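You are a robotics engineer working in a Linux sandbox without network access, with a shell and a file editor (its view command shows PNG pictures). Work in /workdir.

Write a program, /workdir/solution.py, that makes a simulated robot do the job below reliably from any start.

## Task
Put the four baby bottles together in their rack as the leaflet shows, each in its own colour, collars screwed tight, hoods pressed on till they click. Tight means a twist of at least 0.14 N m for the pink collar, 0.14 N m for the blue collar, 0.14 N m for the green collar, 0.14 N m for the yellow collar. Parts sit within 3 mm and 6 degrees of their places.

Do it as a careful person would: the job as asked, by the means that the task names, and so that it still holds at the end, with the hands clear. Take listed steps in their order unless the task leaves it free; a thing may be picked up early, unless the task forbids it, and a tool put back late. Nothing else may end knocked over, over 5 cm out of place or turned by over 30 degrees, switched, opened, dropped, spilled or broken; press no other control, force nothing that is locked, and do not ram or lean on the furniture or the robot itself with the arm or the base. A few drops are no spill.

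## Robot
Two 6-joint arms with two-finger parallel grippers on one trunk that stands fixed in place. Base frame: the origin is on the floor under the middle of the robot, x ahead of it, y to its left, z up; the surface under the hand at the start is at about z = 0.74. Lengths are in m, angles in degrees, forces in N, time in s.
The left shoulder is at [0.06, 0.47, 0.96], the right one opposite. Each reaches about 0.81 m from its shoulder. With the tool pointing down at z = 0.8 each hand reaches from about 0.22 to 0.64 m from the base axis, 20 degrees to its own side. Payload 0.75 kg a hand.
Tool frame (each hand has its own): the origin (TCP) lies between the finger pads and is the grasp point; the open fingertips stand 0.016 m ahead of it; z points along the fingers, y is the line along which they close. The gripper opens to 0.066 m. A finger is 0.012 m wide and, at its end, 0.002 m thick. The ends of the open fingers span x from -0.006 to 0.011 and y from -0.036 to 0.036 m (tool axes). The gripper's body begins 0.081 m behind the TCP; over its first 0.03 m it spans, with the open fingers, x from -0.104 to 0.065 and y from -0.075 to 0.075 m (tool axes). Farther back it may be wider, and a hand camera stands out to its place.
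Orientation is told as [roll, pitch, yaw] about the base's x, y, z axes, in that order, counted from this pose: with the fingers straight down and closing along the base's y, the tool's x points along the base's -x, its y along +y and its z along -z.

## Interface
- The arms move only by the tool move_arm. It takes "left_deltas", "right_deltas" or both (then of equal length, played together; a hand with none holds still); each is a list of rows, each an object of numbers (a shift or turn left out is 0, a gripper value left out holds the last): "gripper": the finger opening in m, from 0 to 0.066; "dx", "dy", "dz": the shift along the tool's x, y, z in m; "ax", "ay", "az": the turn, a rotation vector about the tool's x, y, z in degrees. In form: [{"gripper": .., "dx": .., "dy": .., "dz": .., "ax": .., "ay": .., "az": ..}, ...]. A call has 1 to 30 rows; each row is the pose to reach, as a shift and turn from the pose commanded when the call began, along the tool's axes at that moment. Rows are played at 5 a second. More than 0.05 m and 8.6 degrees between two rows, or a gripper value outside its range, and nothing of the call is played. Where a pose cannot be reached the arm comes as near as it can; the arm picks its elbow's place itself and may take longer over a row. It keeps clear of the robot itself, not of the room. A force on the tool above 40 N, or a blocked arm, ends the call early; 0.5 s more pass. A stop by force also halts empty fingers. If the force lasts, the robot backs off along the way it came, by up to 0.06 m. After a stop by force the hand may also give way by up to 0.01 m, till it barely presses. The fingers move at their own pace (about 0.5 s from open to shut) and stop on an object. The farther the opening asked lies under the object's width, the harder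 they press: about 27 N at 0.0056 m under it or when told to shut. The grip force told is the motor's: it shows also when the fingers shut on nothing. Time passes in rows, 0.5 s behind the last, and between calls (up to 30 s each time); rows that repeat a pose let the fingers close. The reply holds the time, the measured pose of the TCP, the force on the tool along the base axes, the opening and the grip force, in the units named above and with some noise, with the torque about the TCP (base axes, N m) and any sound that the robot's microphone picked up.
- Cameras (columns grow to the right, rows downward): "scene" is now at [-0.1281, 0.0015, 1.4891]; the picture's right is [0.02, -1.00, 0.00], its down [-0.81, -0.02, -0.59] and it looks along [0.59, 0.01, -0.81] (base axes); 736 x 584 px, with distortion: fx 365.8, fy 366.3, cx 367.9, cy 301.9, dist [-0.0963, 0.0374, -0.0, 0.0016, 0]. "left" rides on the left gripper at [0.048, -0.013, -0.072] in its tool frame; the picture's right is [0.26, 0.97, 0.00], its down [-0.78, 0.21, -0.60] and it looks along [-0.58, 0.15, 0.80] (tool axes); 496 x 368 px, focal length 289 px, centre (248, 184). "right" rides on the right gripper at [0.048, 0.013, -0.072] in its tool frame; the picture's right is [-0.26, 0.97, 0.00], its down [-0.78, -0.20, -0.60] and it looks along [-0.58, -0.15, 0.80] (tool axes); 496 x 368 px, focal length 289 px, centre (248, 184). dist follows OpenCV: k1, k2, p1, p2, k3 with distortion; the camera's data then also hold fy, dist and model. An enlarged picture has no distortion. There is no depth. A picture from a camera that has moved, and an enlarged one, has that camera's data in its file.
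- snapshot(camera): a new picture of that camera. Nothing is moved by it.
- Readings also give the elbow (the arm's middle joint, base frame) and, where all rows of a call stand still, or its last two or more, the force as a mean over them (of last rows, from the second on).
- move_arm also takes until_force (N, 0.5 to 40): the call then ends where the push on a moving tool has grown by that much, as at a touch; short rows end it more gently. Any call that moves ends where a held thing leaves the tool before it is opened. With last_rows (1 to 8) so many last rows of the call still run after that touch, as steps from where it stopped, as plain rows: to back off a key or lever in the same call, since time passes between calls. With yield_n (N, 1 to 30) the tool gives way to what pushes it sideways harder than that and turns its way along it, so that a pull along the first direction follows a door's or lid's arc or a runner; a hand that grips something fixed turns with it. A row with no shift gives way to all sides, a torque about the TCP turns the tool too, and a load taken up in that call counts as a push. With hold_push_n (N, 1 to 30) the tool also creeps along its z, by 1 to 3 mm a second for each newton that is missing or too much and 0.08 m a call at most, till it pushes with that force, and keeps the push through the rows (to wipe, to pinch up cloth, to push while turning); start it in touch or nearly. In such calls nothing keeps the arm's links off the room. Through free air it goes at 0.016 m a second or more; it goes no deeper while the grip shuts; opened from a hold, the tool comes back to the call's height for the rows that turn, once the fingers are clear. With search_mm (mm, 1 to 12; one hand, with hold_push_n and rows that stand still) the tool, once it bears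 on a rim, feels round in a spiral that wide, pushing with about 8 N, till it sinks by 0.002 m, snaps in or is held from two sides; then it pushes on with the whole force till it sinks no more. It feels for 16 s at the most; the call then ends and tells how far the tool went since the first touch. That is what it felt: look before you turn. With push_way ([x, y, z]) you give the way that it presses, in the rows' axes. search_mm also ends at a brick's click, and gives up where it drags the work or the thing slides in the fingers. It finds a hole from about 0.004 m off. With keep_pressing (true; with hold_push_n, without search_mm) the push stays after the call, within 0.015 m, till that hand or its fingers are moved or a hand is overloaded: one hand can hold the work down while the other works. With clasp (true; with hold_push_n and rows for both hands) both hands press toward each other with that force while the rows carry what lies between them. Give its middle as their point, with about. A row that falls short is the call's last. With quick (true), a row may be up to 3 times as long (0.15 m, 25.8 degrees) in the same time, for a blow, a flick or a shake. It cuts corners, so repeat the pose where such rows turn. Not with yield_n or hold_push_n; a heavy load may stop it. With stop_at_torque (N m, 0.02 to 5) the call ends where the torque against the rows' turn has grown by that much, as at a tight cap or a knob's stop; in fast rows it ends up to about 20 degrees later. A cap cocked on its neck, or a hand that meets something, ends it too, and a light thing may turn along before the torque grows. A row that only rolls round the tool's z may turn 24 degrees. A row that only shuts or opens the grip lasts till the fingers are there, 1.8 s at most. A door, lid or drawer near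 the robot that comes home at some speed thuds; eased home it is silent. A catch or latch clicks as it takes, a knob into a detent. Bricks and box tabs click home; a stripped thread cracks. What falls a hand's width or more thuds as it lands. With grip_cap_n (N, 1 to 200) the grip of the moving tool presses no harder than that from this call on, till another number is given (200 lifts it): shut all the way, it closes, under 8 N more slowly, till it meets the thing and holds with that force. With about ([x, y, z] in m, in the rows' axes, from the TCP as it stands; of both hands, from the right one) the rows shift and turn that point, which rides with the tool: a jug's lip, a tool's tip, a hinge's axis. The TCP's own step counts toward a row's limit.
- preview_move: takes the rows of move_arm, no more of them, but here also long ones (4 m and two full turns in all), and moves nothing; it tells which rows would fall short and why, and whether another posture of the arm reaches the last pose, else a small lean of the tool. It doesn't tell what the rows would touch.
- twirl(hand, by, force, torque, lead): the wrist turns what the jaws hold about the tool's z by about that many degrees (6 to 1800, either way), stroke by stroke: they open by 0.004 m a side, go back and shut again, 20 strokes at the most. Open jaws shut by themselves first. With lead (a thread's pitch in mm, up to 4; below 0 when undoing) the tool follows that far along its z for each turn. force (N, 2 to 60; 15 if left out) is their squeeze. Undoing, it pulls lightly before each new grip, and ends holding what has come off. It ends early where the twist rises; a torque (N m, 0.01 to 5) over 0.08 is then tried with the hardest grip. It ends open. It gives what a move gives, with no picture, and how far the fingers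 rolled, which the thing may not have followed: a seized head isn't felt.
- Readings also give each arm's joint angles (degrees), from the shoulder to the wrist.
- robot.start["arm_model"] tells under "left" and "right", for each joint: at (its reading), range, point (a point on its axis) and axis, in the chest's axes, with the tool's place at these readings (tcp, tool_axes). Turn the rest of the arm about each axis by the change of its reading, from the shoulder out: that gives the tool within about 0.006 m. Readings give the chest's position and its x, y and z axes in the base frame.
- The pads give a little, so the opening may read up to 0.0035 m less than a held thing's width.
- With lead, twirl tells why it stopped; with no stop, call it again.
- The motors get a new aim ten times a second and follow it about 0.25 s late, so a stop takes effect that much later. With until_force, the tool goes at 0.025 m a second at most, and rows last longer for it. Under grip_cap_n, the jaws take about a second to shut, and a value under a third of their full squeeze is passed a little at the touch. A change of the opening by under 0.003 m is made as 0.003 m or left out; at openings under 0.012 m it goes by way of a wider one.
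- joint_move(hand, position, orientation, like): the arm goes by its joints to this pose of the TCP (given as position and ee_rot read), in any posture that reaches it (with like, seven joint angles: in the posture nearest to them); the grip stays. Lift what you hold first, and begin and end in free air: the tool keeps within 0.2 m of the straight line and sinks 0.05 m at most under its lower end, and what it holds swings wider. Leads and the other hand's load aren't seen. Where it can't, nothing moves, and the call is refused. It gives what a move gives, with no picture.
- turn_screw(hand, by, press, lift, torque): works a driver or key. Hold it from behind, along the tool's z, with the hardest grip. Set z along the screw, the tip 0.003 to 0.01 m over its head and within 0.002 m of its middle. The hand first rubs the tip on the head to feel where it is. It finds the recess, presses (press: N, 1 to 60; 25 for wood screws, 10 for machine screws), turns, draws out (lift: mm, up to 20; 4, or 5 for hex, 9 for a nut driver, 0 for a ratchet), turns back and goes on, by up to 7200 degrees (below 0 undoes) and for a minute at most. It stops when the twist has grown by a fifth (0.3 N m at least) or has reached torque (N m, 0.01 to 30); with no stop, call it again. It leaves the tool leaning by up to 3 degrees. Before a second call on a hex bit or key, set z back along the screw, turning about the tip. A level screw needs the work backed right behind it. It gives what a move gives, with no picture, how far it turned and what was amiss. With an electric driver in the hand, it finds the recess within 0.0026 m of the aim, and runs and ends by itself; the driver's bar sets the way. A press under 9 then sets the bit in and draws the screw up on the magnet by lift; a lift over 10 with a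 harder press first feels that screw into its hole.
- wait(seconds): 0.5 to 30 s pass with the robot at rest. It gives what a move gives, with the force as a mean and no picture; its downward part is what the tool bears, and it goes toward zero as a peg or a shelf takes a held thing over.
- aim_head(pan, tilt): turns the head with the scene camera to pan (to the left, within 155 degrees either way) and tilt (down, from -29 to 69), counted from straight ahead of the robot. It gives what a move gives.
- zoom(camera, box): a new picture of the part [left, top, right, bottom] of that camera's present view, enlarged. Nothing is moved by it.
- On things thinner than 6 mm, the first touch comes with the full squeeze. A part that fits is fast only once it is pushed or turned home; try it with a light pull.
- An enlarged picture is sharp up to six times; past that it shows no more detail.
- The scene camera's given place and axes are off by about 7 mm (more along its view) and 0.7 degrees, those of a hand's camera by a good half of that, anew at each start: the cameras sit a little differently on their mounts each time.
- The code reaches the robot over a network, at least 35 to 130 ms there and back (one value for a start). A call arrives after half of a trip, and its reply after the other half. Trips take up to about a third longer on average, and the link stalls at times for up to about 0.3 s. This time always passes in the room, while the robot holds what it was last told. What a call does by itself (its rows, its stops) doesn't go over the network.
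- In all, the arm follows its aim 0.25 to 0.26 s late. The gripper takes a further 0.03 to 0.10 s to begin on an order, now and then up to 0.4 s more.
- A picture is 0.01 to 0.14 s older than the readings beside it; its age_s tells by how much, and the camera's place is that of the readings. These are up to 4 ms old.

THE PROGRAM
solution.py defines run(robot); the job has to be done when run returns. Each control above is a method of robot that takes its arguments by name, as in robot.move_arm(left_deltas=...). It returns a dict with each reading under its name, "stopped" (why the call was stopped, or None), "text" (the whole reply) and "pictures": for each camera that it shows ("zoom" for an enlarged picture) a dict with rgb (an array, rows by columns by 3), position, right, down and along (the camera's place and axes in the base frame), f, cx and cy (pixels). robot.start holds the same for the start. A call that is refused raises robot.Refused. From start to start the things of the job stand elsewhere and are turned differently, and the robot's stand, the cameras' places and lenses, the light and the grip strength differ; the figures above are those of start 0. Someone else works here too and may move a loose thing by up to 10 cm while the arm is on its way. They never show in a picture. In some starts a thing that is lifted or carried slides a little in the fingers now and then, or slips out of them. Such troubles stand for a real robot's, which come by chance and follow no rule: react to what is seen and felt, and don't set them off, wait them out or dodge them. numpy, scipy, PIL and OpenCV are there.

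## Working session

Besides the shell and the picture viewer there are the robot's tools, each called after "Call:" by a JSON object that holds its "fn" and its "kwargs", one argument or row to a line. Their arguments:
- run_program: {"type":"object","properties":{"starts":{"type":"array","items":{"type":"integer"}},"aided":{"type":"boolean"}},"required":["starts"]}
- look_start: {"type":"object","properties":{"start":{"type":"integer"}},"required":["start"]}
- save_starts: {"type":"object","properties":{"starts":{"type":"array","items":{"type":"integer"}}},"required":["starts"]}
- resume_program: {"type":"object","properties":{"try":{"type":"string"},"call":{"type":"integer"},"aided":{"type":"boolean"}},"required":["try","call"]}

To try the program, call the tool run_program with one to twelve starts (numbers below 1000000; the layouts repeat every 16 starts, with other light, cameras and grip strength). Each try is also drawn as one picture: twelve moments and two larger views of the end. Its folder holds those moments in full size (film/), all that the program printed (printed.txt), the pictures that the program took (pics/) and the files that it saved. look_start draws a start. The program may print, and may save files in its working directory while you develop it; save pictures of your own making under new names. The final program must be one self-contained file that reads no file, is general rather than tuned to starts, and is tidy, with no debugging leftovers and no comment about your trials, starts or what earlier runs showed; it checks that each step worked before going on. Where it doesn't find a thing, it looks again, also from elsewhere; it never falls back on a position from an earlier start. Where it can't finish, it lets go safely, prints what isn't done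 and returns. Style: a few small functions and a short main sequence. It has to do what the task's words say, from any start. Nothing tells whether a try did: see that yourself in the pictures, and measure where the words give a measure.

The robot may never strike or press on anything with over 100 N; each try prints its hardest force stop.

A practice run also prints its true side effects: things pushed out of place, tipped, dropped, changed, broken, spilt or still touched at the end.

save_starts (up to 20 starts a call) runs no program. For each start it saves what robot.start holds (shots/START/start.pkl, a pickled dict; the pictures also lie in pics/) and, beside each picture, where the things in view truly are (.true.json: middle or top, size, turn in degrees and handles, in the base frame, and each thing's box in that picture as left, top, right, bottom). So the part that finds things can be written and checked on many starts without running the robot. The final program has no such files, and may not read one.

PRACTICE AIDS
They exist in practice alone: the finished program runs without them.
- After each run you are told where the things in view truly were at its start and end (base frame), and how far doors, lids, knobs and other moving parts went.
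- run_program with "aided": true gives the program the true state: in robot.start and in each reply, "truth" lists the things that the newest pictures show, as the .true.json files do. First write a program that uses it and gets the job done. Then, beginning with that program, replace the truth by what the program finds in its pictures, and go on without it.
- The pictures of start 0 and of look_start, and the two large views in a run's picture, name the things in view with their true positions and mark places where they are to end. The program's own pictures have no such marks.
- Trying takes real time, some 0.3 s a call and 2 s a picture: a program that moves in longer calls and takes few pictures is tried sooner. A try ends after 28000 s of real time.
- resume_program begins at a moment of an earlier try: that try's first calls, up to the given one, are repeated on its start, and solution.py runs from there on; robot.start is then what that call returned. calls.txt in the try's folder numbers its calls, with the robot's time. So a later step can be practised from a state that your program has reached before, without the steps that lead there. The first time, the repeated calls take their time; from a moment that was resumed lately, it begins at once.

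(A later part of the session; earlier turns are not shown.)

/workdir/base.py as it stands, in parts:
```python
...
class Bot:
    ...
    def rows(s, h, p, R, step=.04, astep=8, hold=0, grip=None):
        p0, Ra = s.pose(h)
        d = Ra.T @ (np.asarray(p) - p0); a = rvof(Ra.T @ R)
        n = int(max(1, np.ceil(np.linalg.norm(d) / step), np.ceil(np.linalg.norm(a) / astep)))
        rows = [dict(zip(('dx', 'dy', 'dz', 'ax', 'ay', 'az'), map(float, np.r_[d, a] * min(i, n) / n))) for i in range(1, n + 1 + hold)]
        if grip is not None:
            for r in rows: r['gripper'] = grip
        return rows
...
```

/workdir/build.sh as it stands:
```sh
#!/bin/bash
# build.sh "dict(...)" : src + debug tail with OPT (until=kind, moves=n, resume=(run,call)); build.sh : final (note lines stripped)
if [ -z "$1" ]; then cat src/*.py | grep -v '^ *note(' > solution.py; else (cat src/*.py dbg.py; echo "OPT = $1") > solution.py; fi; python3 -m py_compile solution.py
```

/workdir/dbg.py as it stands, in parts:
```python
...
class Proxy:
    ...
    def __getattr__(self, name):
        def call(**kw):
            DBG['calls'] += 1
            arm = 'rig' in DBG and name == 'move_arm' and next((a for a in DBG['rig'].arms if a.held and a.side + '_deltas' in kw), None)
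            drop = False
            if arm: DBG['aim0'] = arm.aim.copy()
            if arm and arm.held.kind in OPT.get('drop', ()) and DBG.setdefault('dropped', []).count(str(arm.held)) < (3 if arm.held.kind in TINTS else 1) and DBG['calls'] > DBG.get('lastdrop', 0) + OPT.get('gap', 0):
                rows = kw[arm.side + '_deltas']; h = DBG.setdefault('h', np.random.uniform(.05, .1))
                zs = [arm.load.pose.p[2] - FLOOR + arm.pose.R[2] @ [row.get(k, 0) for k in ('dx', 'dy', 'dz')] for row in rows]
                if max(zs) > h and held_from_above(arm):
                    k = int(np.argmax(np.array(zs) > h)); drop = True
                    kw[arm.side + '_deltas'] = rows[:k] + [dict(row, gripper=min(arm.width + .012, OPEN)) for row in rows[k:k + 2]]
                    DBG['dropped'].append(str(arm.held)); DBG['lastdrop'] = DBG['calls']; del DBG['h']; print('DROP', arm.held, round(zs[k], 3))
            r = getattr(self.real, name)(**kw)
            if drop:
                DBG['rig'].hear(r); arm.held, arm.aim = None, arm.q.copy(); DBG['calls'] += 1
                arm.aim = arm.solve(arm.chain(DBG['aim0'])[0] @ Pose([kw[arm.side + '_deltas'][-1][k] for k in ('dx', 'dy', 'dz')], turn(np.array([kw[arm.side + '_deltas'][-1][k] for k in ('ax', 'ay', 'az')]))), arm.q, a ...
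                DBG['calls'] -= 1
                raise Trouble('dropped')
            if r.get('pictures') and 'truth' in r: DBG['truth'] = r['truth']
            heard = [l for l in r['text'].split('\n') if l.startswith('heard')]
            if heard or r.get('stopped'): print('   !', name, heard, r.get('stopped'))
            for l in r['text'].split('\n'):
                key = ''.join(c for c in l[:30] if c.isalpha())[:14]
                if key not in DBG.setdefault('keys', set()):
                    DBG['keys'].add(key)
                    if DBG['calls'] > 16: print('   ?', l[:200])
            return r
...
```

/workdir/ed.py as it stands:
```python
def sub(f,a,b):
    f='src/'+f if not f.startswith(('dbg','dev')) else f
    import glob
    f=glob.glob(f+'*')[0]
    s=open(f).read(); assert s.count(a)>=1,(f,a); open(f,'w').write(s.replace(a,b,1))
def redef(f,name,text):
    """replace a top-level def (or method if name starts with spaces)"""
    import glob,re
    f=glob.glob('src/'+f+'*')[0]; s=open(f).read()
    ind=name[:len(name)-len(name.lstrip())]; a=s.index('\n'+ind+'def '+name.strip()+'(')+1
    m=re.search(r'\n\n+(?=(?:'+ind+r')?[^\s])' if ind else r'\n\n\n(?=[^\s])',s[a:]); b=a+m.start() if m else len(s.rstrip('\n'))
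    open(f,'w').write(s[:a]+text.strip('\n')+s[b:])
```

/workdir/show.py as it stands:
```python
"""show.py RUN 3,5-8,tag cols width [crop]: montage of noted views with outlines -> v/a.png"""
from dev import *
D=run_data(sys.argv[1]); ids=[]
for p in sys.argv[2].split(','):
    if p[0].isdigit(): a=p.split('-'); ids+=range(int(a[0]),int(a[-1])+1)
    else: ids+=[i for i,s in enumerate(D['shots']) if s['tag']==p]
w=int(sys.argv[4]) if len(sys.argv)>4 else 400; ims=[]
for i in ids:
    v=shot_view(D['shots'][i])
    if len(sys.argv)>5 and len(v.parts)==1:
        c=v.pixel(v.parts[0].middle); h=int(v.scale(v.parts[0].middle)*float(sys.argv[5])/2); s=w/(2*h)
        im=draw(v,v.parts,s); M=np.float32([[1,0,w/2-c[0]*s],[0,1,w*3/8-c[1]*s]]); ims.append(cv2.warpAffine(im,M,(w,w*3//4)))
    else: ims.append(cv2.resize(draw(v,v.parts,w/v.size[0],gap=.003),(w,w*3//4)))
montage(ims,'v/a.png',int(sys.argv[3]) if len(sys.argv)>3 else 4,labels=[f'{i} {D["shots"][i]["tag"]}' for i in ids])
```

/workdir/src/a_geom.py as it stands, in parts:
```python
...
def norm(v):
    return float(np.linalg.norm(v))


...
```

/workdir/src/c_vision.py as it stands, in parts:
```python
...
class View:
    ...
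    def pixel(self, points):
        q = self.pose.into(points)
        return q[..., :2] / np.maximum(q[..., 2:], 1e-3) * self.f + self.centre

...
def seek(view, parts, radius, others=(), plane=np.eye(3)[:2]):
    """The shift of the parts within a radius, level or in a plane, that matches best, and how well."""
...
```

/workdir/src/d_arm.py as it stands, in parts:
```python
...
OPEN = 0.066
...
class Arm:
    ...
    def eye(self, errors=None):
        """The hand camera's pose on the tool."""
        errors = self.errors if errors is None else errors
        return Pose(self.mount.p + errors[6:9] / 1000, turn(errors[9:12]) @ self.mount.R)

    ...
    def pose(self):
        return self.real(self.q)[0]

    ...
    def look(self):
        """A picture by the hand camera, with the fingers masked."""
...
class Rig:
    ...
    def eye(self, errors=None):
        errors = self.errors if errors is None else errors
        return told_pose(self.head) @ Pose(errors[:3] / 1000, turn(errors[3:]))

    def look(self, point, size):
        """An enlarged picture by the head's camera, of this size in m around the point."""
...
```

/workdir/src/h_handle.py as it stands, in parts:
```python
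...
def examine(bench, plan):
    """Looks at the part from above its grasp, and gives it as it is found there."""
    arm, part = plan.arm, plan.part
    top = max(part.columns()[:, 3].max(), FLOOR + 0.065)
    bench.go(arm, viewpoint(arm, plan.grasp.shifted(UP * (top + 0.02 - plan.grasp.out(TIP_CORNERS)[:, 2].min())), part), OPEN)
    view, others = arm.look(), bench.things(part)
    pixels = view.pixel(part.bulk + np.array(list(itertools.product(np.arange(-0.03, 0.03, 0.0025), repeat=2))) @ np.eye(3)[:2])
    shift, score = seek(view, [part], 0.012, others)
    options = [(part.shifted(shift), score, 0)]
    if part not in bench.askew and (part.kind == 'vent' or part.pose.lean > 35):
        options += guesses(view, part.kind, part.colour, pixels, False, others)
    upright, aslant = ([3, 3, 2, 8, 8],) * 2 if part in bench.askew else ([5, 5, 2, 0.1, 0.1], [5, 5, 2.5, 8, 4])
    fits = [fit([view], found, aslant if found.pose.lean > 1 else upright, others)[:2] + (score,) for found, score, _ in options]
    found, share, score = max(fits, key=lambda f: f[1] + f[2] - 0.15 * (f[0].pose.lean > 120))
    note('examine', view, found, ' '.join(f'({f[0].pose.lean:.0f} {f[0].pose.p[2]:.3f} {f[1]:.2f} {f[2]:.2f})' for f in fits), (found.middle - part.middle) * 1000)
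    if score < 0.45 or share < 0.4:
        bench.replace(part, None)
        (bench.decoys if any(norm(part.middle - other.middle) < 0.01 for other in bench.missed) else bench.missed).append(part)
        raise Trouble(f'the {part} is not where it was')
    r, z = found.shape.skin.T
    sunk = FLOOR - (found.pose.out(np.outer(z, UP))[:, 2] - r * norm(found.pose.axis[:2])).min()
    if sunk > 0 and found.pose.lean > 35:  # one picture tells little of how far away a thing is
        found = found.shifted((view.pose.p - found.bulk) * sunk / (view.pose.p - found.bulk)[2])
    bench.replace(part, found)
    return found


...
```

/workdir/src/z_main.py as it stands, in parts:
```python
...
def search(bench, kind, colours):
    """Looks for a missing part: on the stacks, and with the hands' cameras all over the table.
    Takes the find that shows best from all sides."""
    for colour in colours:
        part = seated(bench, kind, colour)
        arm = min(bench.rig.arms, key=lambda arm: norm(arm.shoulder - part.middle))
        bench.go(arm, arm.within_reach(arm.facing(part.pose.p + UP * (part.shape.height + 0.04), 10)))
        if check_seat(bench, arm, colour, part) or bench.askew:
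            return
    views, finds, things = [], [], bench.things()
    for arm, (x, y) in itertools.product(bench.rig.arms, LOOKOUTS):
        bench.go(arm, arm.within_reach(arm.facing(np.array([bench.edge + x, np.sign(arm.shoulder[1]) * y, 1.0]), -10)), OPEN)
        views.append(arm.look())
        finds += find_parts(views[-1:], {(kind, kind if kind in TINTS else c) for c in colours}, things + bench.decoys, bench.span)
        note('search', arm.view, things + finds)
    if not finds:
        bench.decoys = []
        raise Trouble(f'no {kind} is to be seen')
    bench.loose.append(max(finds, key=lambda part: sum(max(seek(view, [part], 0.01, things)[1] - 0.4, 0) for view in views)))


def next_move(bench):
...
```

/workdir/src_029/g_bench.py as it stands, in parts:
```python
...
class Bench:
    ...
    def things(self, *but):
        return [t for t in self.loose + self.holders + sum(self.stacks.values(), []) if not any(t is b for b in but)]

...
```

View /workdir/v/a.png

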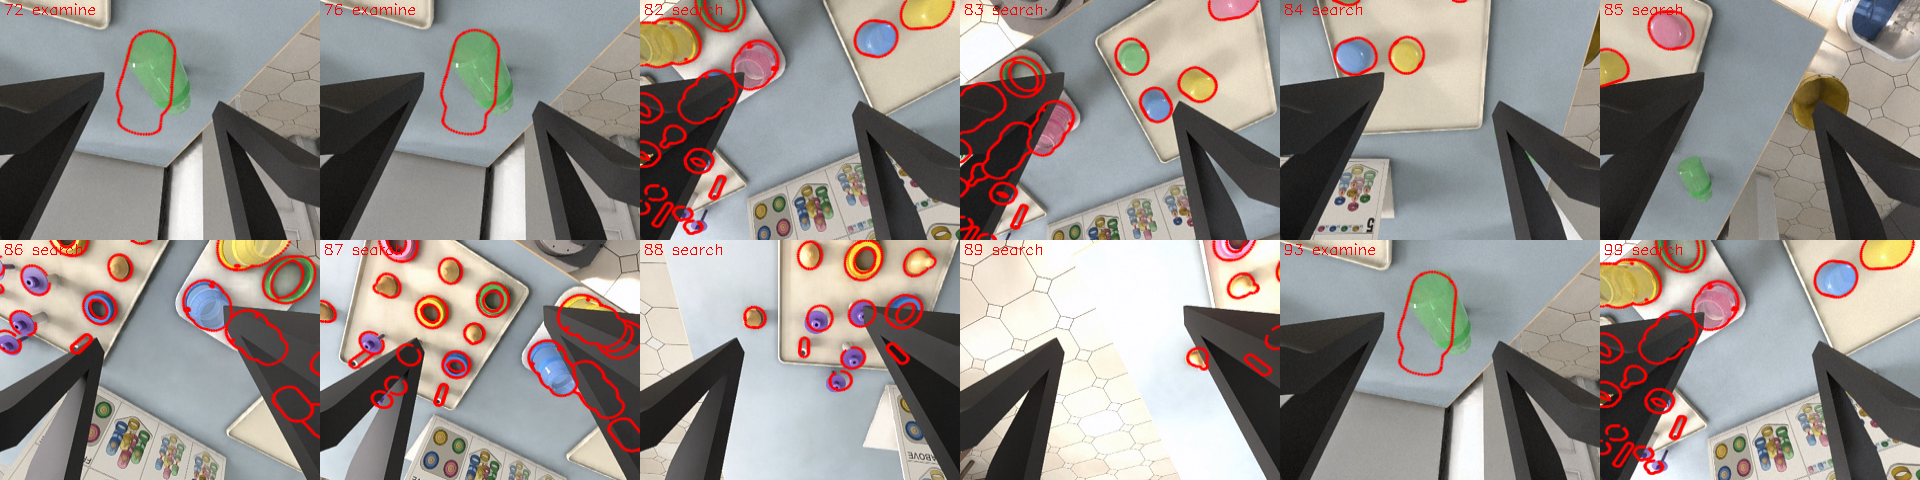

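```bash
cd /workdir && python3 - <<'E'
from ed import *
sub('h_', """    view, others = arm.look(), bench.things(part)
    pixels = view.pixel(part.bulk + np.array(list(itertools.product(np.arange(-0.03, 0.03, 0.0025), repeat=2))) @ np.eye(3)[:2])
""", """    view, others, reach = arm.look(), bench.things(part), max(0.03, part.shape.height / 2)
    pixels = view.pixel(part.bulk + np.array(list(itertools.product(np.arange(-reach, reach, 0.0025), repeat=2))) @ np.eye(3)[:2])
""")
sub('h_', "(part.kind == 'vent' or part.pose.lean > 35):", "(part.kind == 'vent' or part.pose.lean > 35 or score < 0.75):")
sub('z_', "things + bench.decoys, bench.span)", "things, bench.span)")
sub('z_', "        bench.decoys = []\n", "")
sub('z_', """    bench.loose.append(max(finds, key=lambda part: sum(max(seek(view, [part], 0.01, things)[1] - 0.4, 0) for view in views)))
""", """    bench.loose.append(max(finds, key=lambda part: sum(max(seek(view, [part], 0.01, things)[1] - 0.4, 0) for view in views)
                           - sum(0.2 * (norm(part.middle - decoy.middle) < 0.01) for decoy in bench.decoys)))
""")
sub('dbg', """rows[:k] + [dict(row, gripper=min(arm.width + .012, OPEN)) for row in rows[k:k + 2]]
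""", """rows[:k + 1] + [dict(rows[k], ax=rows[k]['ax'] + ax * f, ay=rows[k]['ay'] + ay * f, **g) for ax, ay in [np.random.uniform(-5.5, 5.5, 2)] for f, g in ((1, {}), (2, {}), (3, {}), (3, {}), (3, dict(gripper=min(arm.width + .012, OPEN))), (3, {}))]
""")
E
./build.sh "dict(until='vent', drop=('bottle',), neck=.35)" && python3 lint.py
```

```text
undefined persist {'trouble'}
unused globals {'_Bench', 'os'}
unused attrs set()
```

Call:
{"fn": "run_program", "kwargs": {
  "starts": [11,2,5,6,7,12],
  "aided": true
}}

```text
start 11: the program ran to its end; ended at 1059 s after 663 calls; force stops 0; side effects: none; picture: runs/033_start11/film.png
truly, at the start (base frame, m): bottle rack middle [0.583, 0.099, 0.754], turned -72.0 degrees; pink feeding bottle middle [0.66, 0.272, 0.793], turned -120.0 degrees; vent tube middle [0.651, -0.37, 0.768], turned 111.0 degrees; teat middle [0.459, -0.22, 0.765], turned -91.0 degrees; blue feeding bottle middle [0.565, 0.407, 0.793], turned 29.0 degrees; vent tube middle [0.676, -0.14, 0.782], turned -91.0 degrees; teat middle [0.532, -0.138, 0.765], turned -91.0 degrees; green feeding bottle middle [0.66, 0.442, 0.793], turned -70.0 degrees; vent tube middle [0.675, -0.223, 0.782], turned -91.0 degrees; teat middle [0.539, -0.328, 0.765], turned 121.0 degrees; yellow feeding bottle middle [0.66, 0.357, 0.793], turned -45.0 degrees; vent tube middle [0.613, -0.26, 0.756], turned -7.0 degrees; teat middle [0.546, -0.406, 0.761], turned 114.0 degrees; pink collar middle [0.458, -0.303, 0.753], turned -91.0 degrees; pink hood middle [0.458, 0.458, 0.769], turned 82.0 degrees; blue collar middle [0.604, -0.139, 0.753], turned -91.0 degrees
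truly, at the end (base frame, m): bottle rack middle [0.457, 0.016, 0.754], turned -88.0 degrees; pink feeding bottle middle [0.565, 0.411, 0.769], turned -92.0 degrees; vent tube middle [0.651, -0.37, 0.768], turned 111.0 degrees; teat middle [0.459, -0.22, 0.765], turned -91.0 degrees; blue feeding bottle middle [0.503, -0.027, 0.798], turned 165.0 degrees; vent tube middle [0.676, -0.14, 0.782], turned -91.0 degrees; teat middle [0.532, -0.138, 0.765], turned -91.0 degrees; green feeding bottle middle [0.411, 0.06, 0.798], turned -112.0 degrees; vent tube middle [0.675, -0.223, 0.782], turned -91.0 degrees; teat middle [0.539, -0.328, 0.765], turned 121.0 degrees; yellow feeding bottle middle [0.413, -0.029, 0.798], turned -110.0 degrees; vent tube middle [0.613, -0.26, 0.756], turned -7.0 degrees; teat middle [0.546, -0.406, 0.761], turned 114.0 degrees; pink collar middle [0.458, -0.303, 0.753], turned -91.0 degrees; pink hood middle [0.444, 0.442, 0.769], turned 50.0 degrees; blue collar middle [0.604, -0.139, 0.753], turned -91.0 degrees

start 2: the program ran to its end; ended at 595 s after 444 calls; force stops 0; side effects: none; picture: runs/033_start2/film.png
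truly, at the start (base frame, m): bottle rack middle [0.441, -0.019, 0.754], turned -97.0 degrees; pink feeding bottle middle [0.56, 0.172, 0.793], turned -120.0 degrees; vent tube middle [0.482, -0.497, 0.768], turned 47.0 degrees; teat middle [0.348, -0.319, 0.765], turned 71.0 degrees; blue feeding bottle middle [0.449, 0.353, 0.793], turned -69.0 degrees; vent tube middle [0.577, -0.235, 0.782], turned -90.0 degrees; teat middle [0.433, -0.235, 0.765], turned -90.0 degrees; green feeding bottle middle [0.56, 0.342, 0.793], turned -70.0 degrees; vent tube middle [0.624, -0.305, 0.768], turned -113.0 degrees; teat middle [0.43, -0.415, 0.765], turned 0.0 degrees; yellow feeding bottle middle [0.56, 0.257, 0.793], turned -45.0 degrees; vent tube middle [0.505, -0.318, 0.782], turned -90.0 degrees; teat middle [0.504, -0.401, 0.765], turned -90.0 degrees; pink collar middle [0.36, -0.4, 0.753], turned -90.0 degrees; pink hood middle [0.359, 0.332, 0.769], turned 26.0 degrees; blue collar middle [0.505, -0.235, 0.753], turned -90.0 degrees
truly, at the end (base frame, m): bottle rack middle [0.358, -0.002, 0.754], turned -91.0 degrees; pink feeding bottle middle [0.404, 0.042, 0.798], turned -161.0 degrees; vent tube middle [0.482, -0.497, 0.768], turned 47.0 degrees; teat middle [0.348, -0.319, 0.765], turned 71.0 degrees; blue feeding bottle middle [0.403, -0.047, 0.798], turned 135.0 degrees; vent tube middle [0.577, -0.235, 0.782], turned -90.0 degrees; teat middle [0.433, -0.235, 0.765], turned -90.0 degrees; green feeding bottle middle [0.313, 0.044, 0.798], turned -135.0 degrees; vent tube middle [0.624, -0.305, 0.768], turned -113.0 degrees; teat middle [0.43, -0.415, 0.765], turned 0.0 degrees; yellow feeding bottle middle [0.313, -0.047, 0.798], turned -78.0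 degrees; vent tube middle [0.505, -0.318, 0.782], turned -90.0 degrees; teat middle [0.504, -0.401, 0.765], turned -90.0 degrees; pink collar middle [0.36, -0.4, 0.753], turned -90.0 degrees; pink hood middle [0.359, 0.332, 0.769], turned 26.0 degrees; blue collar middle [0.505, -0.235, 0.753], turned -90.0 degrees

start 5: the program ran to its end; ended at 484 s after 324 calls; force stops 0; side effects: none; picture: runs/033_start5/film.png
truly, at the start (base frame, m): bottle rack middle [0.563, 0.028, 0.754], turned -91.0 degrees; pink feeding bottle middle [0.66, 0.222, 0.793], turned -120.0 degrees; vent tube middle [0.668, -0.352, 0.782], turned -93.0 degrees; teat middle [0.448, -0.242, 0.765], turned -50.0 degrees; blue feeding bottle middle [0.549, 0.349, 0.793], turned 170.0 degrees; vent tube middle [0.709, -0.224, 0.757], turned 132.0 degrees; teat middle [0.533, -0.179, 0.765], turned -93.0 degrees; green feeding bottle middle [0.686, 0.394, 0.793], turned 92.0 degrees; vent tube middle [0.71, -0.283, 0.756], turned -91.0 degrees; teat middle [0.524, -0.344, 0.765], turned -93.0 degrees; yellow feeding bottle middle [0.66, 0.307, 0.793], turned -45.0 degrees; vent tube middle [0.62, -0.3, 0.756], turned -91.0 degrees; teat middle [0.653, -0.432, 0.761], turned -48.0 degrees; pink collar middle [0.452, -0.34, 0.753], turned -93.0 degrees; pink hood middle [0.473, 0.406, 0.769], turned -104.0 degrees; blue collar middle [0.605, -0.183, 0.753], turned -93.0 degrees
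truly, at the end (base frame, m): bottle rack middle [0.453, 0.007, 0.754], turned -90.0 degrees; pink feeding bottle middle [0.498, 0.053, 0.798], turned -78.0 degrees; vent tube middle [0.668, -0.352, 0.782], turned -93.0 degrees; teat middle [0.448, -0.242, 0.765], turned -50.0 degrees; blue feeding bottle middle [0.499, -0.038, 0.798], turned 124.0 degrees; vent tube middle [0.709, -0.224, 0.757], turned 132.0 degrees; teat middle [0.533, -0.179, 0.765], turned -93.0 degrees; green feeding bottle middle [0.408, 0.053, 0.798], turned 142.0 degrees; vent tube middle [0.71, -0.283, 0.756], turned -91.0 degrees; teat middle [0.524, -0.344, 0.765], turned -93.0 degrees; yellow feeding bottle middle [0.408, -0.039, 0.798], turned -91.0 degrees; vent tube middle [0.62, -0.3, 0.756], turned -91.0 degrees; teat middle [0.653, -0.432, 0.761], turned -48.0 degrees; pink collar middle [0.452, -0.34, 0.753], turned -93.0 degrees; pink hood middle [0.48, 0.401, 0.769], turned -107.0 degrees; blue collar middle [0.605, -0.183, 0.753], turned -93.0 degrees

start 6: the program ran to its end; ended at 609 s after 421 calls; force stops 0; side effects: none; picture: runs/033_start6/film.png
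truly, at the start (base frame, m): bottle rack middle [0.496, 0.051, 0.754], turned -94.0 degrees; pink feeding bottle middle [0.56, 0.222, 0.793], turned -120.0 degrees; vent tube middle [0.512, -0.339, 0.772], turned -76.0 degrees; teat middle [0.351, -0.269, 0.765], turned -92.0 degrees; blue feeding bottle middle [0.465, 0.392, 0.793], turned -95.0 degrees; vent tube middle [0.626, -0.295, 0.768], turned -101.0 degrees; teat middle [0.425, -0.188, 0.765], turned -92.0 degrees; green feeding bottle middle [0.59, 0.465, 0.789], turned 150.0 degrees; vent tube middle [0.567, -0.275, 0.782], turned -92.0 degrees; teat middle [0.42, -0.354, 0.765], turned -92.0 degrees; yellow feeding bottle middle [0.363, 0.319, 0.793], turned -97.0 degrees; vent tube middle [0.495, -0.273, 0.782], turned -92.0 degrees; teat middle [0.52, -0.452, 0.761], turned -99.0 degrees; pink collar middle [0.348, -0.352, 0.753], turned -92.0 degrees; pink hood middle [0.37, 0.392, 0.769], turned -90.0 degrees; blue collar middle [0.497, -0.19, 0.753], turned -92.0 degrees
truly, at the end (base frame, m): bottle rack middle [0.352, -0.003, 0.754], turned -90.0 degrees; pink feeding bottle middle [0.397, 0.042, 0.798], turned -75.0 degrees; vent tube middle [0.512, -0.339, 0.772], turned -76.0 degrees; teat middle [0.351, -0.269, 0.765], turned -92.0 degrees; blue feeding bottle middle [0.397, -0.048, 0.798], turned 71.0 degrees; vent tube middle [0.626, -0.295, 0.768], turned -101.0 degrees; teat middle [0.425, -0.188, 0.765], turned -92.0 degrees; green feeding bottle middle [0.307, 0.042, 0.798], turned 99.0 degrees; vent tube middle [0.567, -0.275, 0.782], turned -92.0 degrees; teat middle [0.42, -0.354, 0.765], turned -92.0 degrees; yellow feeding bottle middle [0.306, -0.048, 0.798], turned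 -128.0 degrees; vent tube middle [0.495, -0.273, 0.782], turned -92.0 degrees; teat middle [0.52, -0.452, 0.761], turned -99.0 degrees; pink collar middle [0.348, -0.352, 0.753], turned -92.0 degrees; pink hood middle [0.37, 0.392, 0.769], turned -90.0 degrees; blue collar middle [0.497, -0.19, 0.753], turned -92.0 degrees

start 7: the program ran to its end; ended at 900 s after 494 calls; force stops 0; side effects: none; picture: runs/033_start7/film.png
truly, at the start (base frame, m): bottle rack middle [0.457, 0.019, 0.754], turned -92.0 degrees; pink feeding bottle middle [0.56, 0.172, 0.793], turned -120.0 degrees; vent tube middle [0.581, -0.445, 0.772], turned -81.0 degrees; teat middle [0.357, -0.323, 0.765], turned -90.0 degrees; blue feeding bottle middle [0.454, 0.332, 0.793], turned -174.0 degrees; vent tube middle [0.573, -0.24, 0.782], turned -90.0 degrees; teat middle [0.429, -0.24, 0.765], turned -90.0 degrees; green feeding bottle middle [0.56, 0.342, 0.793], turned -70.0 degrees; vent tube middle [0.635, -0.284, 0.768], turned 40.0 degrees; teat middle [0.445, -0.422, 0.765], turned 32.0 degrees; yellow feeding bottle middle [0.643, 0.356, 0.789], turned 23.0 degrees; vent tube middle [0.501, -0.323, 0.782], turned -90.0 degrees; teat middle [0.464, -0.489, 0.761], turned -77.0 degrees; pink collar middle [0.369, -0.415, 0.753], turned 103.0 degrees; pink hood middle [0.37, 0.342, 0.769], turned -90.0 degrees; blue collar middle [0.501, -0.24, 0.753], turned -90.0 degrees
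truly, at the end (base frame, m): bottle rack middle [0.354, 0.002, 0.754], turned -89.0 degrees; pink feeding bottle middle [0.399, 0.048, 0.798], turned 137.0 degrees; vent tube middle [0.581, -0.445, 0.772], turned -81.0 degrees; teat middle [0.357, -0.323, 0.765], turned -90.0 degrees; blue feeding bottle middle [0.399, -0.043, 0.798], turned 130.0 degrees; vent tube middle [0.573, -0.24, 0.782], turned -90.0 degrees; teat middle [0.429, -0.24, 0.765], turned -90.0 degrees; green feeding bottle middle [0.308, 0.046, 0.798], turned -117.0 degrees; vent tube middle [0.635, -0.284, 0.768], turned 40.0 degrees; teat middle [0.445, -0.422, 0.765], turned 32.0 degrees; yellow feeding bottle middle [0.309, -0.043, 0.798], turned -161.0 degrees; vent tube middle [0.501, -0.323, 0.782], turned -90.0 degrees; teat middle [0.464, -0.489, 0.761], turned -77.0 degrees; pink collar middle [0.369, -0.415, 0.753], turned 103.0 degrees; pink hood middle [0.376, 0.337, 0.769], turned -90.0 degrees; blue collar middle [0.501, -0.24, 0.753], turned -90.0 degrees

start 12: the program ran to its end; ended at 532 s after 378 calls; force stops 0; side effects: none; picture: runs/033_start12/film.png
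truly, at the start (base frame, m): bottle rack middle [0.606, 0.048, 0.754], turned -74.0 degrees; pink feeding bottle middle [0.634, 0.22, 0.793], turned -121.0 degrees; vent tube middle [0.584, -0.428, 0.752], turned -166.0 degrees; teat middle [0.457, -0.273, 0.765], turned -90.0 degrees; blue feeding bottle middle [0.525, 0.347, 0.793], turned -99.0 degrees; vent tube middle [0.673, -0.19, 0.782], turned -90.0 degrees; teat middle [0.529, -0.19, 0.765], turned -90.0 degrees; green feeding bottle middle [0.638, 0.39, 0.793], turned -71.0 degrees; vent tube middle [0.673, -0.308, 0.756], turned 175.0 degrees; teat middle [0.541, -0.342, 0.765], turned 15.0 degrees; yellow feeding bottle middle [0.636, 0.305, 0.793], turned -46.0 degrees; vent tube middle [0.601, -0.273, 0.782], turned -90.0 degrees; teat middle [0.61, -0.333, 0.765], turned -124.0 degrees; pink collar middle [0.466, -0.436, 0.749], turned 88.0 degrees; pink hood middle [0.448, 0.395, 0.769], turned -91.0 degrees; blue collar middle [0.601, -0.19, 0.753], turned -90.0 degrees
truly, at the end (base frame, m): bottle rack middle [0.457, 0.002, 0.754], turned -89.0 degrees; pink feeding bottle middle [0.501, 0.047, 0.798], turned -151.0 degrees; vent tube middle [0.584, -0.428, 0.752], turned -166.0 degrees; teat middle [0.457, -0.273, 0.765], turned -90.0 degrees; blue feeding bottle middle [0.503, -0.042, 0.798], turned -70.0 degrees; vent tube middle [0.673, -0.19, 0.782], turned -90.0 degrees; teat middle [0.529, -0.19, 0.765], turned -90.0 degrees; green feeding bottle middle [0.41, 0.047, 0.798], turned -112.0 degrees; vent tube middle [0.673, -0.308, 0.756], turned 175.0 degrees; teat middle [0.541, -0.342, 0.765], turned 15.0 degrees; yellow feeding bottle middle [0.412, -0.043, 0.798], turned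 -135.0 degrees; vent tube middle [0.601, -0.273, 0.782], turned -90.0 degrees; teat middle [0.61, -0.333, 0.765], turned -124.0 degrees; pink collar middle [0.466, -0.436, 0.749], turned 88.0 degrees; pink hood middle [0.448, 0.395, 0.769], turned -91.0 degrees; blue collar middle [0.601, -0.19, 0.753], turned -90.0 degrees
```

```bash
cd /workdir; for f in runs/033_*/log.txt; do echo $f $(grep -c DROP $f) $(grep NECK $f); grep "Trouble\| plan .* [0-9]* 0.0[0-9]* [0-9]*\|meeting\|Traceback\|set down" $f | grep -v dropped | awk '!($3=="plan" && $8==$10)' | sed 's/\[.*//' | cut -c1-120 | uniq -c | head -24; done
```

```text
runs/033_start11/log.txt 4 NECK ONLY
      1 313s c221  plan pink bottle left 58.8 32 0.0376 120 
      1 324s c231  meeting pink bottle 32.2 120 40 150 
      1 Trouble: the right hand does not get hold of the pink bottle.
      1 358s c253  meeting pink bottle 32.3 120 40 150 
      1 Trouble: the right hand does not get hold of the pink bottle.
      1 401s c274  set down pink bottle 
      1 420s c284  plan pink bottle left 62.1 30 0.0376 120 
      1 430s c287  plan pink bottle left 99.1 30 0.0376 120 
      1 440s c290  plan pink bottle left 62.3 30 0.0376 120 
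      1 Trouble: the fingers do not get hold of the pink bottle.
      1 484s c311  plan blue bottle left 69.5 47 0.0376 45 
      1 529s c339  plan pink bottle left 73.2 30 0.0376 120 
      1 540s c348  meeting pink bottle 30.8 120 40 160 
      1 Trouble: the right hand does not get hold of the pink bottle.
      1 582s c372  meeting pink bottle 30.8 120 40 160 
      1 Trouble: the right hand does not get hold of the pink bottle.
      1 630s c394  set down pink bottle 
      1 646s c404  plan pink bottle left 45.3 1 0.0376 90 
      1 657s c414  meeting pink bottle 25 90 40 130 
      1 Trouble: the right hand does not get hold of the pink bottle.
      1 697s c438  meeting pink bottle 24.5 90 40 130 
      1 Trouble: the right hand does not get hold of the pink bottle.
      1 737s c459  set down pink bottle 
      1 751s c469  plan pink bottle left 45.2 1 0.0376 90 
runs/033_start12/log.txt 4
      1 Trouble: the green ring is no longer there.
      1 337s c246  plan blue bottle left 44.3 26 0.051 110 
      1 346s c249  plan blue bottle left 44.7 33 0.051 120 
      1 359s c261  meeting blue bottle 4.5 120 20 100 
      1 417s c296  plan yellow bottle left 18.2 46 0.0376 45 
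      1 428s c300  plan yellow bottle left 17.7 46 0.0376 45 
      1 Trouble: the bottle does not sit on the yellow stack.
runs/033_start2/log.txt 4 NECK ONLY
      1 319s c240  plan blue bottle left 55.2 1 0.0376 90 
      1 324s c243  plan blue bottle left 55.6 1 0.0376 90 
      1 334s c252  meeting blue bottle 24.3 90 30 116 
      1 Trouble: the right hand does not get hold of the blue bottle.
      1 366s c277  meeting blue bottle 24.6 90 30 116 
      1 Trouble: the right hand does not get hold of the blue bottle.
      1 404s c300  set down blue bottle 
      1 420s c310  plan blue bottle left 45.1 0 0.0376 90 
      1 432s c321  meeting blue bottle 22.1 94 30 114 
      1 Trouble: the right hand does not get hold of the blue bottle.
      1 465s c346  meeting blue bottle 22.9 94 30 114 
      1 Trouble: the right hand does not get hold of the blue bottle.
      1 501s c367  set down blue bottle 
      1 520s c377  plan blue bottle right 49.2 18 0.0376 110 
      1 532s c389  meeting blue bottle 15.7 110 20 109 
runs/033_start5/log.txt 4
      1 314s c215  plan green bottle left 29.5 11 0.051 80 
      1 323s c218  plan green bottle left 29.5 11 0.051 80 
      1 335s c229  meeting green bottle 1.6 80 20 97 
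      1 Trouble: the pink bottle is not where it was.
      1 410s c278  plan pink bottle left 72.5 31 0.0376 80 
      1 Trouble: the pink bottle is not where it was.
      1 437s c293  plan pink bottle left 29.5 48 0.0376 45 
      1 447s c297  plan pink bottle left 30.4 48 0.0376 45 
runs/033_start6/log.txt 4
      1 Trouble: the green bottle slipped out.
      1 332s c237  plan blue bottle left 34.7 33 0.051 120 
      1 343s c241  plan blue bottle left 35 25 0.051 110 
      1 354s c245  plan blue bottle left 34.6 33 0.051 120 
      1 372s c256  meeting blue bottle 2.1 120 20 100 
      1 433s c297  plan pink bottle left 65.1 45 0.0376 90 
      1 436s c299  plan pink bottle left 65.1 45 0.0376 90 
      1 448s c309  meeting pink bottle 21.7 90 20 109 
      1 Trouble: the right hand does not get hold of the pink bottle.
      1 487s c335  meeting pink bottle 21.4 90 20 110 
      1 Trouble: the right hand does not get hold of the pink bottle.
      1 536s c362  set down pink bottle 
      1 551s c372  plan pink bottle left 30.2 1 0.051 90 
      1 561s c381  meeting pink bottle 2.7 90 20 107 
runs/033_start7/log.txt 4
      1 Trouble: the fingers do not get hold of the pink bottle.
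      1 388s c223  plan pink bottle left 41.3 20 0.051 90 
      1 Trouble: there is no way to take the pink bottle.
      1 435s c237  plan pink bottle left 40.8 29 0.051 100 
      1 Trouble: there is no way to take the pink bottle.
      1 475s c250  plan pink bottle left 40.7 33 0.051 90 
      1 Trouble: the pink bottle is not where it was.
      1 511s c263  plan pink bottle left 41.6 27 0.051 80 
      1 516s c266  plan pink bottle left 28.7 50 0.0376 45 
      1 523s c269  plan pink bottle left 43.3 22 0.051 80 
      1 Trouble: the pink bottle is no longer there.
      1 560s c284  plan pink bottle left 41.6 27 0.051 80 
      1 Trouble: the pink bottle is not where it was.
      1 594s c297  plan pink bottle left 41.6 27 0.051 80 
      1 Trouble: the pink bottle is not where it was.
      1 632s c310  plan yellow bottle left 31.4 19 0.051 110 
      1 644s c314  plan yellow bottle left 31.5 20 0.051 110 
      1 647s c316  plan yellow bottle left 31.5 20 0.051 110 
      1 659s c326  meeting yellow bottle 3.6 110 10 115 
      1 715s c362  plan blue bottle left 27.7 1 0.051 90 
      1 728s c375  meeting blue bottle -0.2 91 10 98 
      1 787s c415  plan pink bottle left 41.7 26 0.051 80 
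      1 792s c418  plan pink bottle left 23.6 47 0.0376 45 
      1 Trouble: the fingers do not get hold of the pink bottle.
```

```bash
cd /workdir && grep -A9 "meeting pink" runs/033_start6/log.txt | head -24 | cut -c1-170; grep "examine pink" runs/033_start7/log.txt runs/033_start5/log.txt | cut -c10-260; python3 show.py 033_start7 $(grep "examine pink" runs/033_start7/log.txt | sed -n 2,11p | sed -E 's/.*#([0-9]+).*/\1/' | tr '\n' ',' | sed 's/,$//') 5 360
```

```text
448s c309  meeting pink bottle 21.7 90 20 109 [37.7 35.0 58.3 68.6 69.2 102.8] [39.6 18.6 72.2 35.2 64.7 -60.8] 
460s c313  track  [0.333 -0.176 0.312 0.076 -0.207] 0.33 0.98  
460s c313 #89 hold pink bottle 0.85 [0.130 -0.150 0.101] 0.84 [0.269 -0.171 0.107] [-0.291 -0.412 0.000] 0.0374  | T d=[1.7 3.6 0.9] tilt 24
467s c316 #90 offered pink bottle 0.73 [0.8 1.5 1.5] [1.9 -0.4 -0.2]  | T d=[2.0 4.0 1.3] tilt 24
468s c318 #91 offered pink bottle 0.77 [1.1 2.2 1.6] [2.3 -0.5 -0.2]  | T d=[2.2 4.3 1.2] tilt 24
470s c321 #92 last pink bottle 0.85 [0.255 0.631 -0.286] 0.0522  | T d=[2.4 5.0 0.9] tilt 24
474s c325  at  [4.7 -3.4 5.7] [-4.6 -9.6 1.2] 
474s c325  shut  0.0518 [4.7 -3.4 5.7] 
Trouble: the right hand does not get hold of the pink bottle.
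487s c335  refine  rbrrbrb [-0.378 -0.234 0.008 0.180 0.000 -0.001 -0.000] 
--
487s c335  meeting pink bottle 21.4 90 20 110 [37.6 35.0 58.4 68.7 69.2 102.8] [39.6 18.6 72.2 35.2 64.7 -60.8] 
496s c337  track  [-0.085 0.058 -0.183 0.036 0.038] 0.71 0.99  
496s c337 #96 hold pink bottle 0.86 [0.091 0.163 0.055] 0.88 [0.177 0.169 0.129] [-0.023 -0.044 0.000] 0.037  | T d=[1.0 3.0 1.7] tilt 24
502s c340 #97 offered pink bottle 0.79 [1.3 3.5 1.7] [2.7 -0.5 -0.2]  | T d=[1.8 4.3 2.0] tilt 24
504s c342 #98 offered pink bottle 0.79 [1.7 3.8 2.1] [3.3 -0.7 -0.3]  | T d=[2.0 4.1 2.1] tilt 24
506s c345 #99 last pink bottle 0.83 [0.062 0.021 -0.400] 0.0522  | T d=[2.1 4.2 1.7] tilt 24
512s c351  at  [1.6 -2.3 -0.8] [8.2 3.1 0.8] 
518s c353  shut  0.05 [2.1 -2.5 -0.5] 
Trouble: the right hand does not get hold of the pink bottle.
523s c359  track  [-0.064 0.036 -0.122 0.067 -0.146] 0.72 0.99  
--
561s c381  meeting pink bottle 2.7 90 20 107 [35.8 33.6 69.6 72.6 67.2 91.3] [45.6 13.5 77.9 17.0 53.0 -4.1] 
567s c384  track  [0.333 0.028 -0.049 0.016 -0.161] 0.38 0.98  
start7/log.txt:235s c125 #39 examine pink bottle (0 0.744 0.90 1.00) [0.6 0.8 1.4]  | T d=[-0.7 -2.3 0.4] tilt 0
start7/log.txt:345s c203 #58 examine pink bottle (0 0.739 0.70 0.92) [4.2 -2.0 -3.7]  | T d=[11.2 -3.1 -7.7] tilt 9
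start7/log.txt:388s c223 #63 examine pink bottle (0 0.746 0.45 0.60) (0 0.746 0.43 0.60) (81 0.765 0.46 0.61) (176 0.844 0.52 0.70) (81 0.766 0.46 0.62) (105 0.789 0.55 0.63) [3.5 -19.8 -15.0] 
start7/log.txt:399s c227 #64 examine pink bottle (102 0.791 0.16 0.12) (0 0.743 0.37 0.57) (99 0.776 0.17 0.40) (170 0.842 0.50 0.73) (98 0.776 0.16 0.39) (109 0.790 0.19 0.49) [-9.5 14.5 16.9]  | T d=[1.1 -6.4 -2.1] tilt 9
start7/log.txt:435s c237 #68 examine pink bottle (0 0.745 0.46 0.61) (0 0.745 0.44 0.61) (83 0.767 0.45 0.60) (177 0.843 0.50 0.70) (87 0.769 0.45 0.61) (105 0.790 0.55 0.63) [3.0 -19.1 -14.4]  | T d=[10.1 -20.1 -18.4] tilt 9
start7/log.txt:441s c240 #69 examine pink bottle (124 0.803 0.40 0.42) (0 0.745 0.38 0.61) (77 0.762 0.28 0.52) (170 0.839 0.69 0.63) (80 0.766 0.37 0.51) (115 0.791 0.37 0.58) [-6.9 14.3 13.0]  | T d=[0.2 -0.8 -5.4] tilt 11
start7/log.txt:475s c250 #73 examine pink bottle (0 0.746 0.50 0.54) (0 0.746 0.50 0.54) (80 0.765 0.47 0.61) (178 0.843 0.58 0.67) (80 0.765 0.47 0.61) (106 0.791 0.54 0.61) [5.1 -18.0 -13.8]  | T d=[11.0 -19.2 -17.8] tilt 10
start7/log.txt:481s c253 #74 examine pink bottle (107 0.795 0.25 0.48) (0 0.745 0.39 0.58) (89 0.766 0.34 0.47) (165 0.839 0.42 0.67) (89 0.766 0.34 0.48) (102 0.781 0.32 0.49) [-2.0 13.4 15.3]  | T d=[-1.9 -3.9 -3.4] tilt 14
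start7/log.txt:511s c263 #78 examine pink bottle (0 0.747 0.37 0.40) (0 0.742 0.27 0.45) (78 0.764 0.43 0.61) (174 0.845 0.54 0.50) (79 0.764 0.43 0.62) (102 0.788 0.57 0.61) [-0.2 -20.8 -14.3] 
start7/log.txt:516s c266 #79 examine pink bottle (88 0.778 0.37 0.50) (0 0.743 0.24 0.45) (87 0.769 0.40 0.59) (172 0.842 0.46 0.49) (87 0.769 0.40 0.61) (107 0.790 0.39 0.49) [-5.0 -4.8 -6.6] 
start7/log.txt:523s c269 #80 examine pink bottle (96 0.778 0.49 0.68) (0 0.743 0.21 0.41) (81 0.764 0.51 0.58) (175 0.843 0.37 0.44) (83 0.764 0.53 0.57) (116 0.793 0.39 0.56) [2.1 0.7 1.5] 
start7/log.txt:560s c284 #85 examine pink bottle (0 0.747 0.38 0.39) (0 0.742 0.15 0.47) (78 0.762 0.40 0.61) (175 0.843 0.56 0.50) (80 0.765 0.43 0.60) (102 0.788 0.55 0.59) [-0.2 -21.4 -14.3] 
start7/log.txt:565s c287 #86 examine pink bottle (88 0.778 0.36 0.50) (0 0.743 0.25 0.44) (85 0.769 0.40 0.57) (173 0.842 0.44 0.50) (86 0.769 0.38 0.58) (97 0.782 0.36 0.48) [-5.0 -3.1 -4.5] 
start7/log.txt:594s c297 #90 examine pink bottle (0 0.746 0.38 0.41) (0 0.742 0.16 0.46) (78 0.764 0.44 0.62) (174 0.844 0.54 0.52) (79 0.764 0.45 0.61) (102 0.788 0.56 0.59) [-0.5 -20.7 -14.3] 
start7/log.txt:599s c300 #91 examine pink bottle (86 0.777 0.32 0.47) (0 0.742 0.26 0.45) (86 0.769 0.38 0.60) (173 0.842 0.43 0.49) (86 0.769 0.37 0.61) (102 0.785 0.36 0.54) [-4.6 -4.6 -6.0] 
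start7/log.txt:779s c412 #121 examine pink bottle (106 0.773 0.48 0.46) (0 0.746 0.46 0.70) (87 0.777 0.40 0.58) (178 0.843 0.56 0.72) (87 0.777 0.40 0.59) (103 0.788 0.40 0.55) [-22.4 -6.7 26.2]  | T d=[9.8 -1.4 -1.8] tilt 14
start7/log.txt:787s c415 #122 examine pink bottle (0 0.747 0.31 0.48) (0 0.742 0.25 0.49) (78 0.762 0.44 0.61) (174 0.844 0.54 0.51) (78 0.761 0.46 0.61) (101 0.787 0.56 0.62) [2.4 -19.6 -18.2] 
start7/log.txt:792s c418 #123 examine pink bottle (88 0.778 0.34 0.49) (0 0.743 0.27 0.44) (84 0.768 0.41 0.59) (172 0.842 0.45 0.49) (85 0.768 0.38 0.59) (105 0.788 0.42 0.52) [-4.0 -3.1 -4.2] 
start7/log.txt:827s c440 #128 examine pink bottle (91 0.767 0.77 0.85) (0 0.743 0.27 0.48) (91 0.767 0.79 0.85) (179 0.842 0.22 0.47) (91 0.767 0.78 0.85) (97 0.772 0.65 0.70) [3.6 -1.1 -3.1]  | T d=[-1.0 -2.0 0.9] tilt 91
start7/log.txt:836s c443 #129 examine pink bottle (92 0.767 0.86 1.00) (0 0.743 0.26 0.40) (92 0.767 0.86 0.91) (175 0.840 0.19 0.34) (92 0.767 0.86 0.89) (96 0.774 0.78 0.79) [3.8 1.1 -3.8]  | T d=[-0.434 -1.234 0.543] tilt 91
start5/log.txt:210s c145 #46 examine pink bottle (0 0.745 0.80 1.00) [-0.6 -0.1 2.1]  | T d=[-0.9 -2.7 1.1] tilt 0
start5/log.txt:390s c268 #78 examine pink bottle (105 0.793 0.29 0.47) (0 0.745 0.41 0.56) (82 0.761 0.40 0.60) (166 0.842 0.57 0.56) (84 0.762 0.34 0.59) (99 0.783 0.32 0.53) [2.6 -2.1 -4.9] 
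start5/log.txt:410s c278 #82 examine pink bottle (109 0.793 0.28 0.43) (0 0.746 0.38 0.54) (87 0.765 0.41 0.63) (168 0.841 0.52 0.57) (82 0.763 0.37 0.61) (100 0.784 0.32 0.56) [-0.6 -7.3 -5.8] 
start5/log.txt:414s c280 #83 examine pink bottle (84 0.770 0.50 0.55) (0 0.746 0.53 0.80) (80 0.766 0.52 0.62) (174 0.844 0.53 0.78) (80 0.766 0.53 0.63) (111 0.797 0.46 0.57) [-10.4 -5.4 24.3]  | T d=[4.1 -2.2 -6.2] tilt 5
start5/log.txt:420s c283 #84 examine pink bottle (0 0.751 0.16 0.09) [1.2 -14.0 5.2] 
start5/log.txt:437s c293 #88 examine pink bottle (91 0.772 0.95 0.65) (91 0.771 0.92 0.68) (178 0.836 0.30 0.31) (91 0.771 0.92 0.69) (91 0.772 0.95 0.80) [6.5 9.1 -2.1]  | T d=[-0.5 -3.6 1.3] tilt 90
start5/log.txt:447s c297 #89 examine pink bottle (91 0.772 0.82 0.82) (0 0.742 0.24 0.44) (86 0.767 0.42 0.67) (170 0.837 0.25 0.38) (85 0.767 0.43 0.67) (103 0.786 0.71 0.76) [3.0 -1.1 0.0]  | T d=[2.5 -4.7 1.3] tilt 90
```

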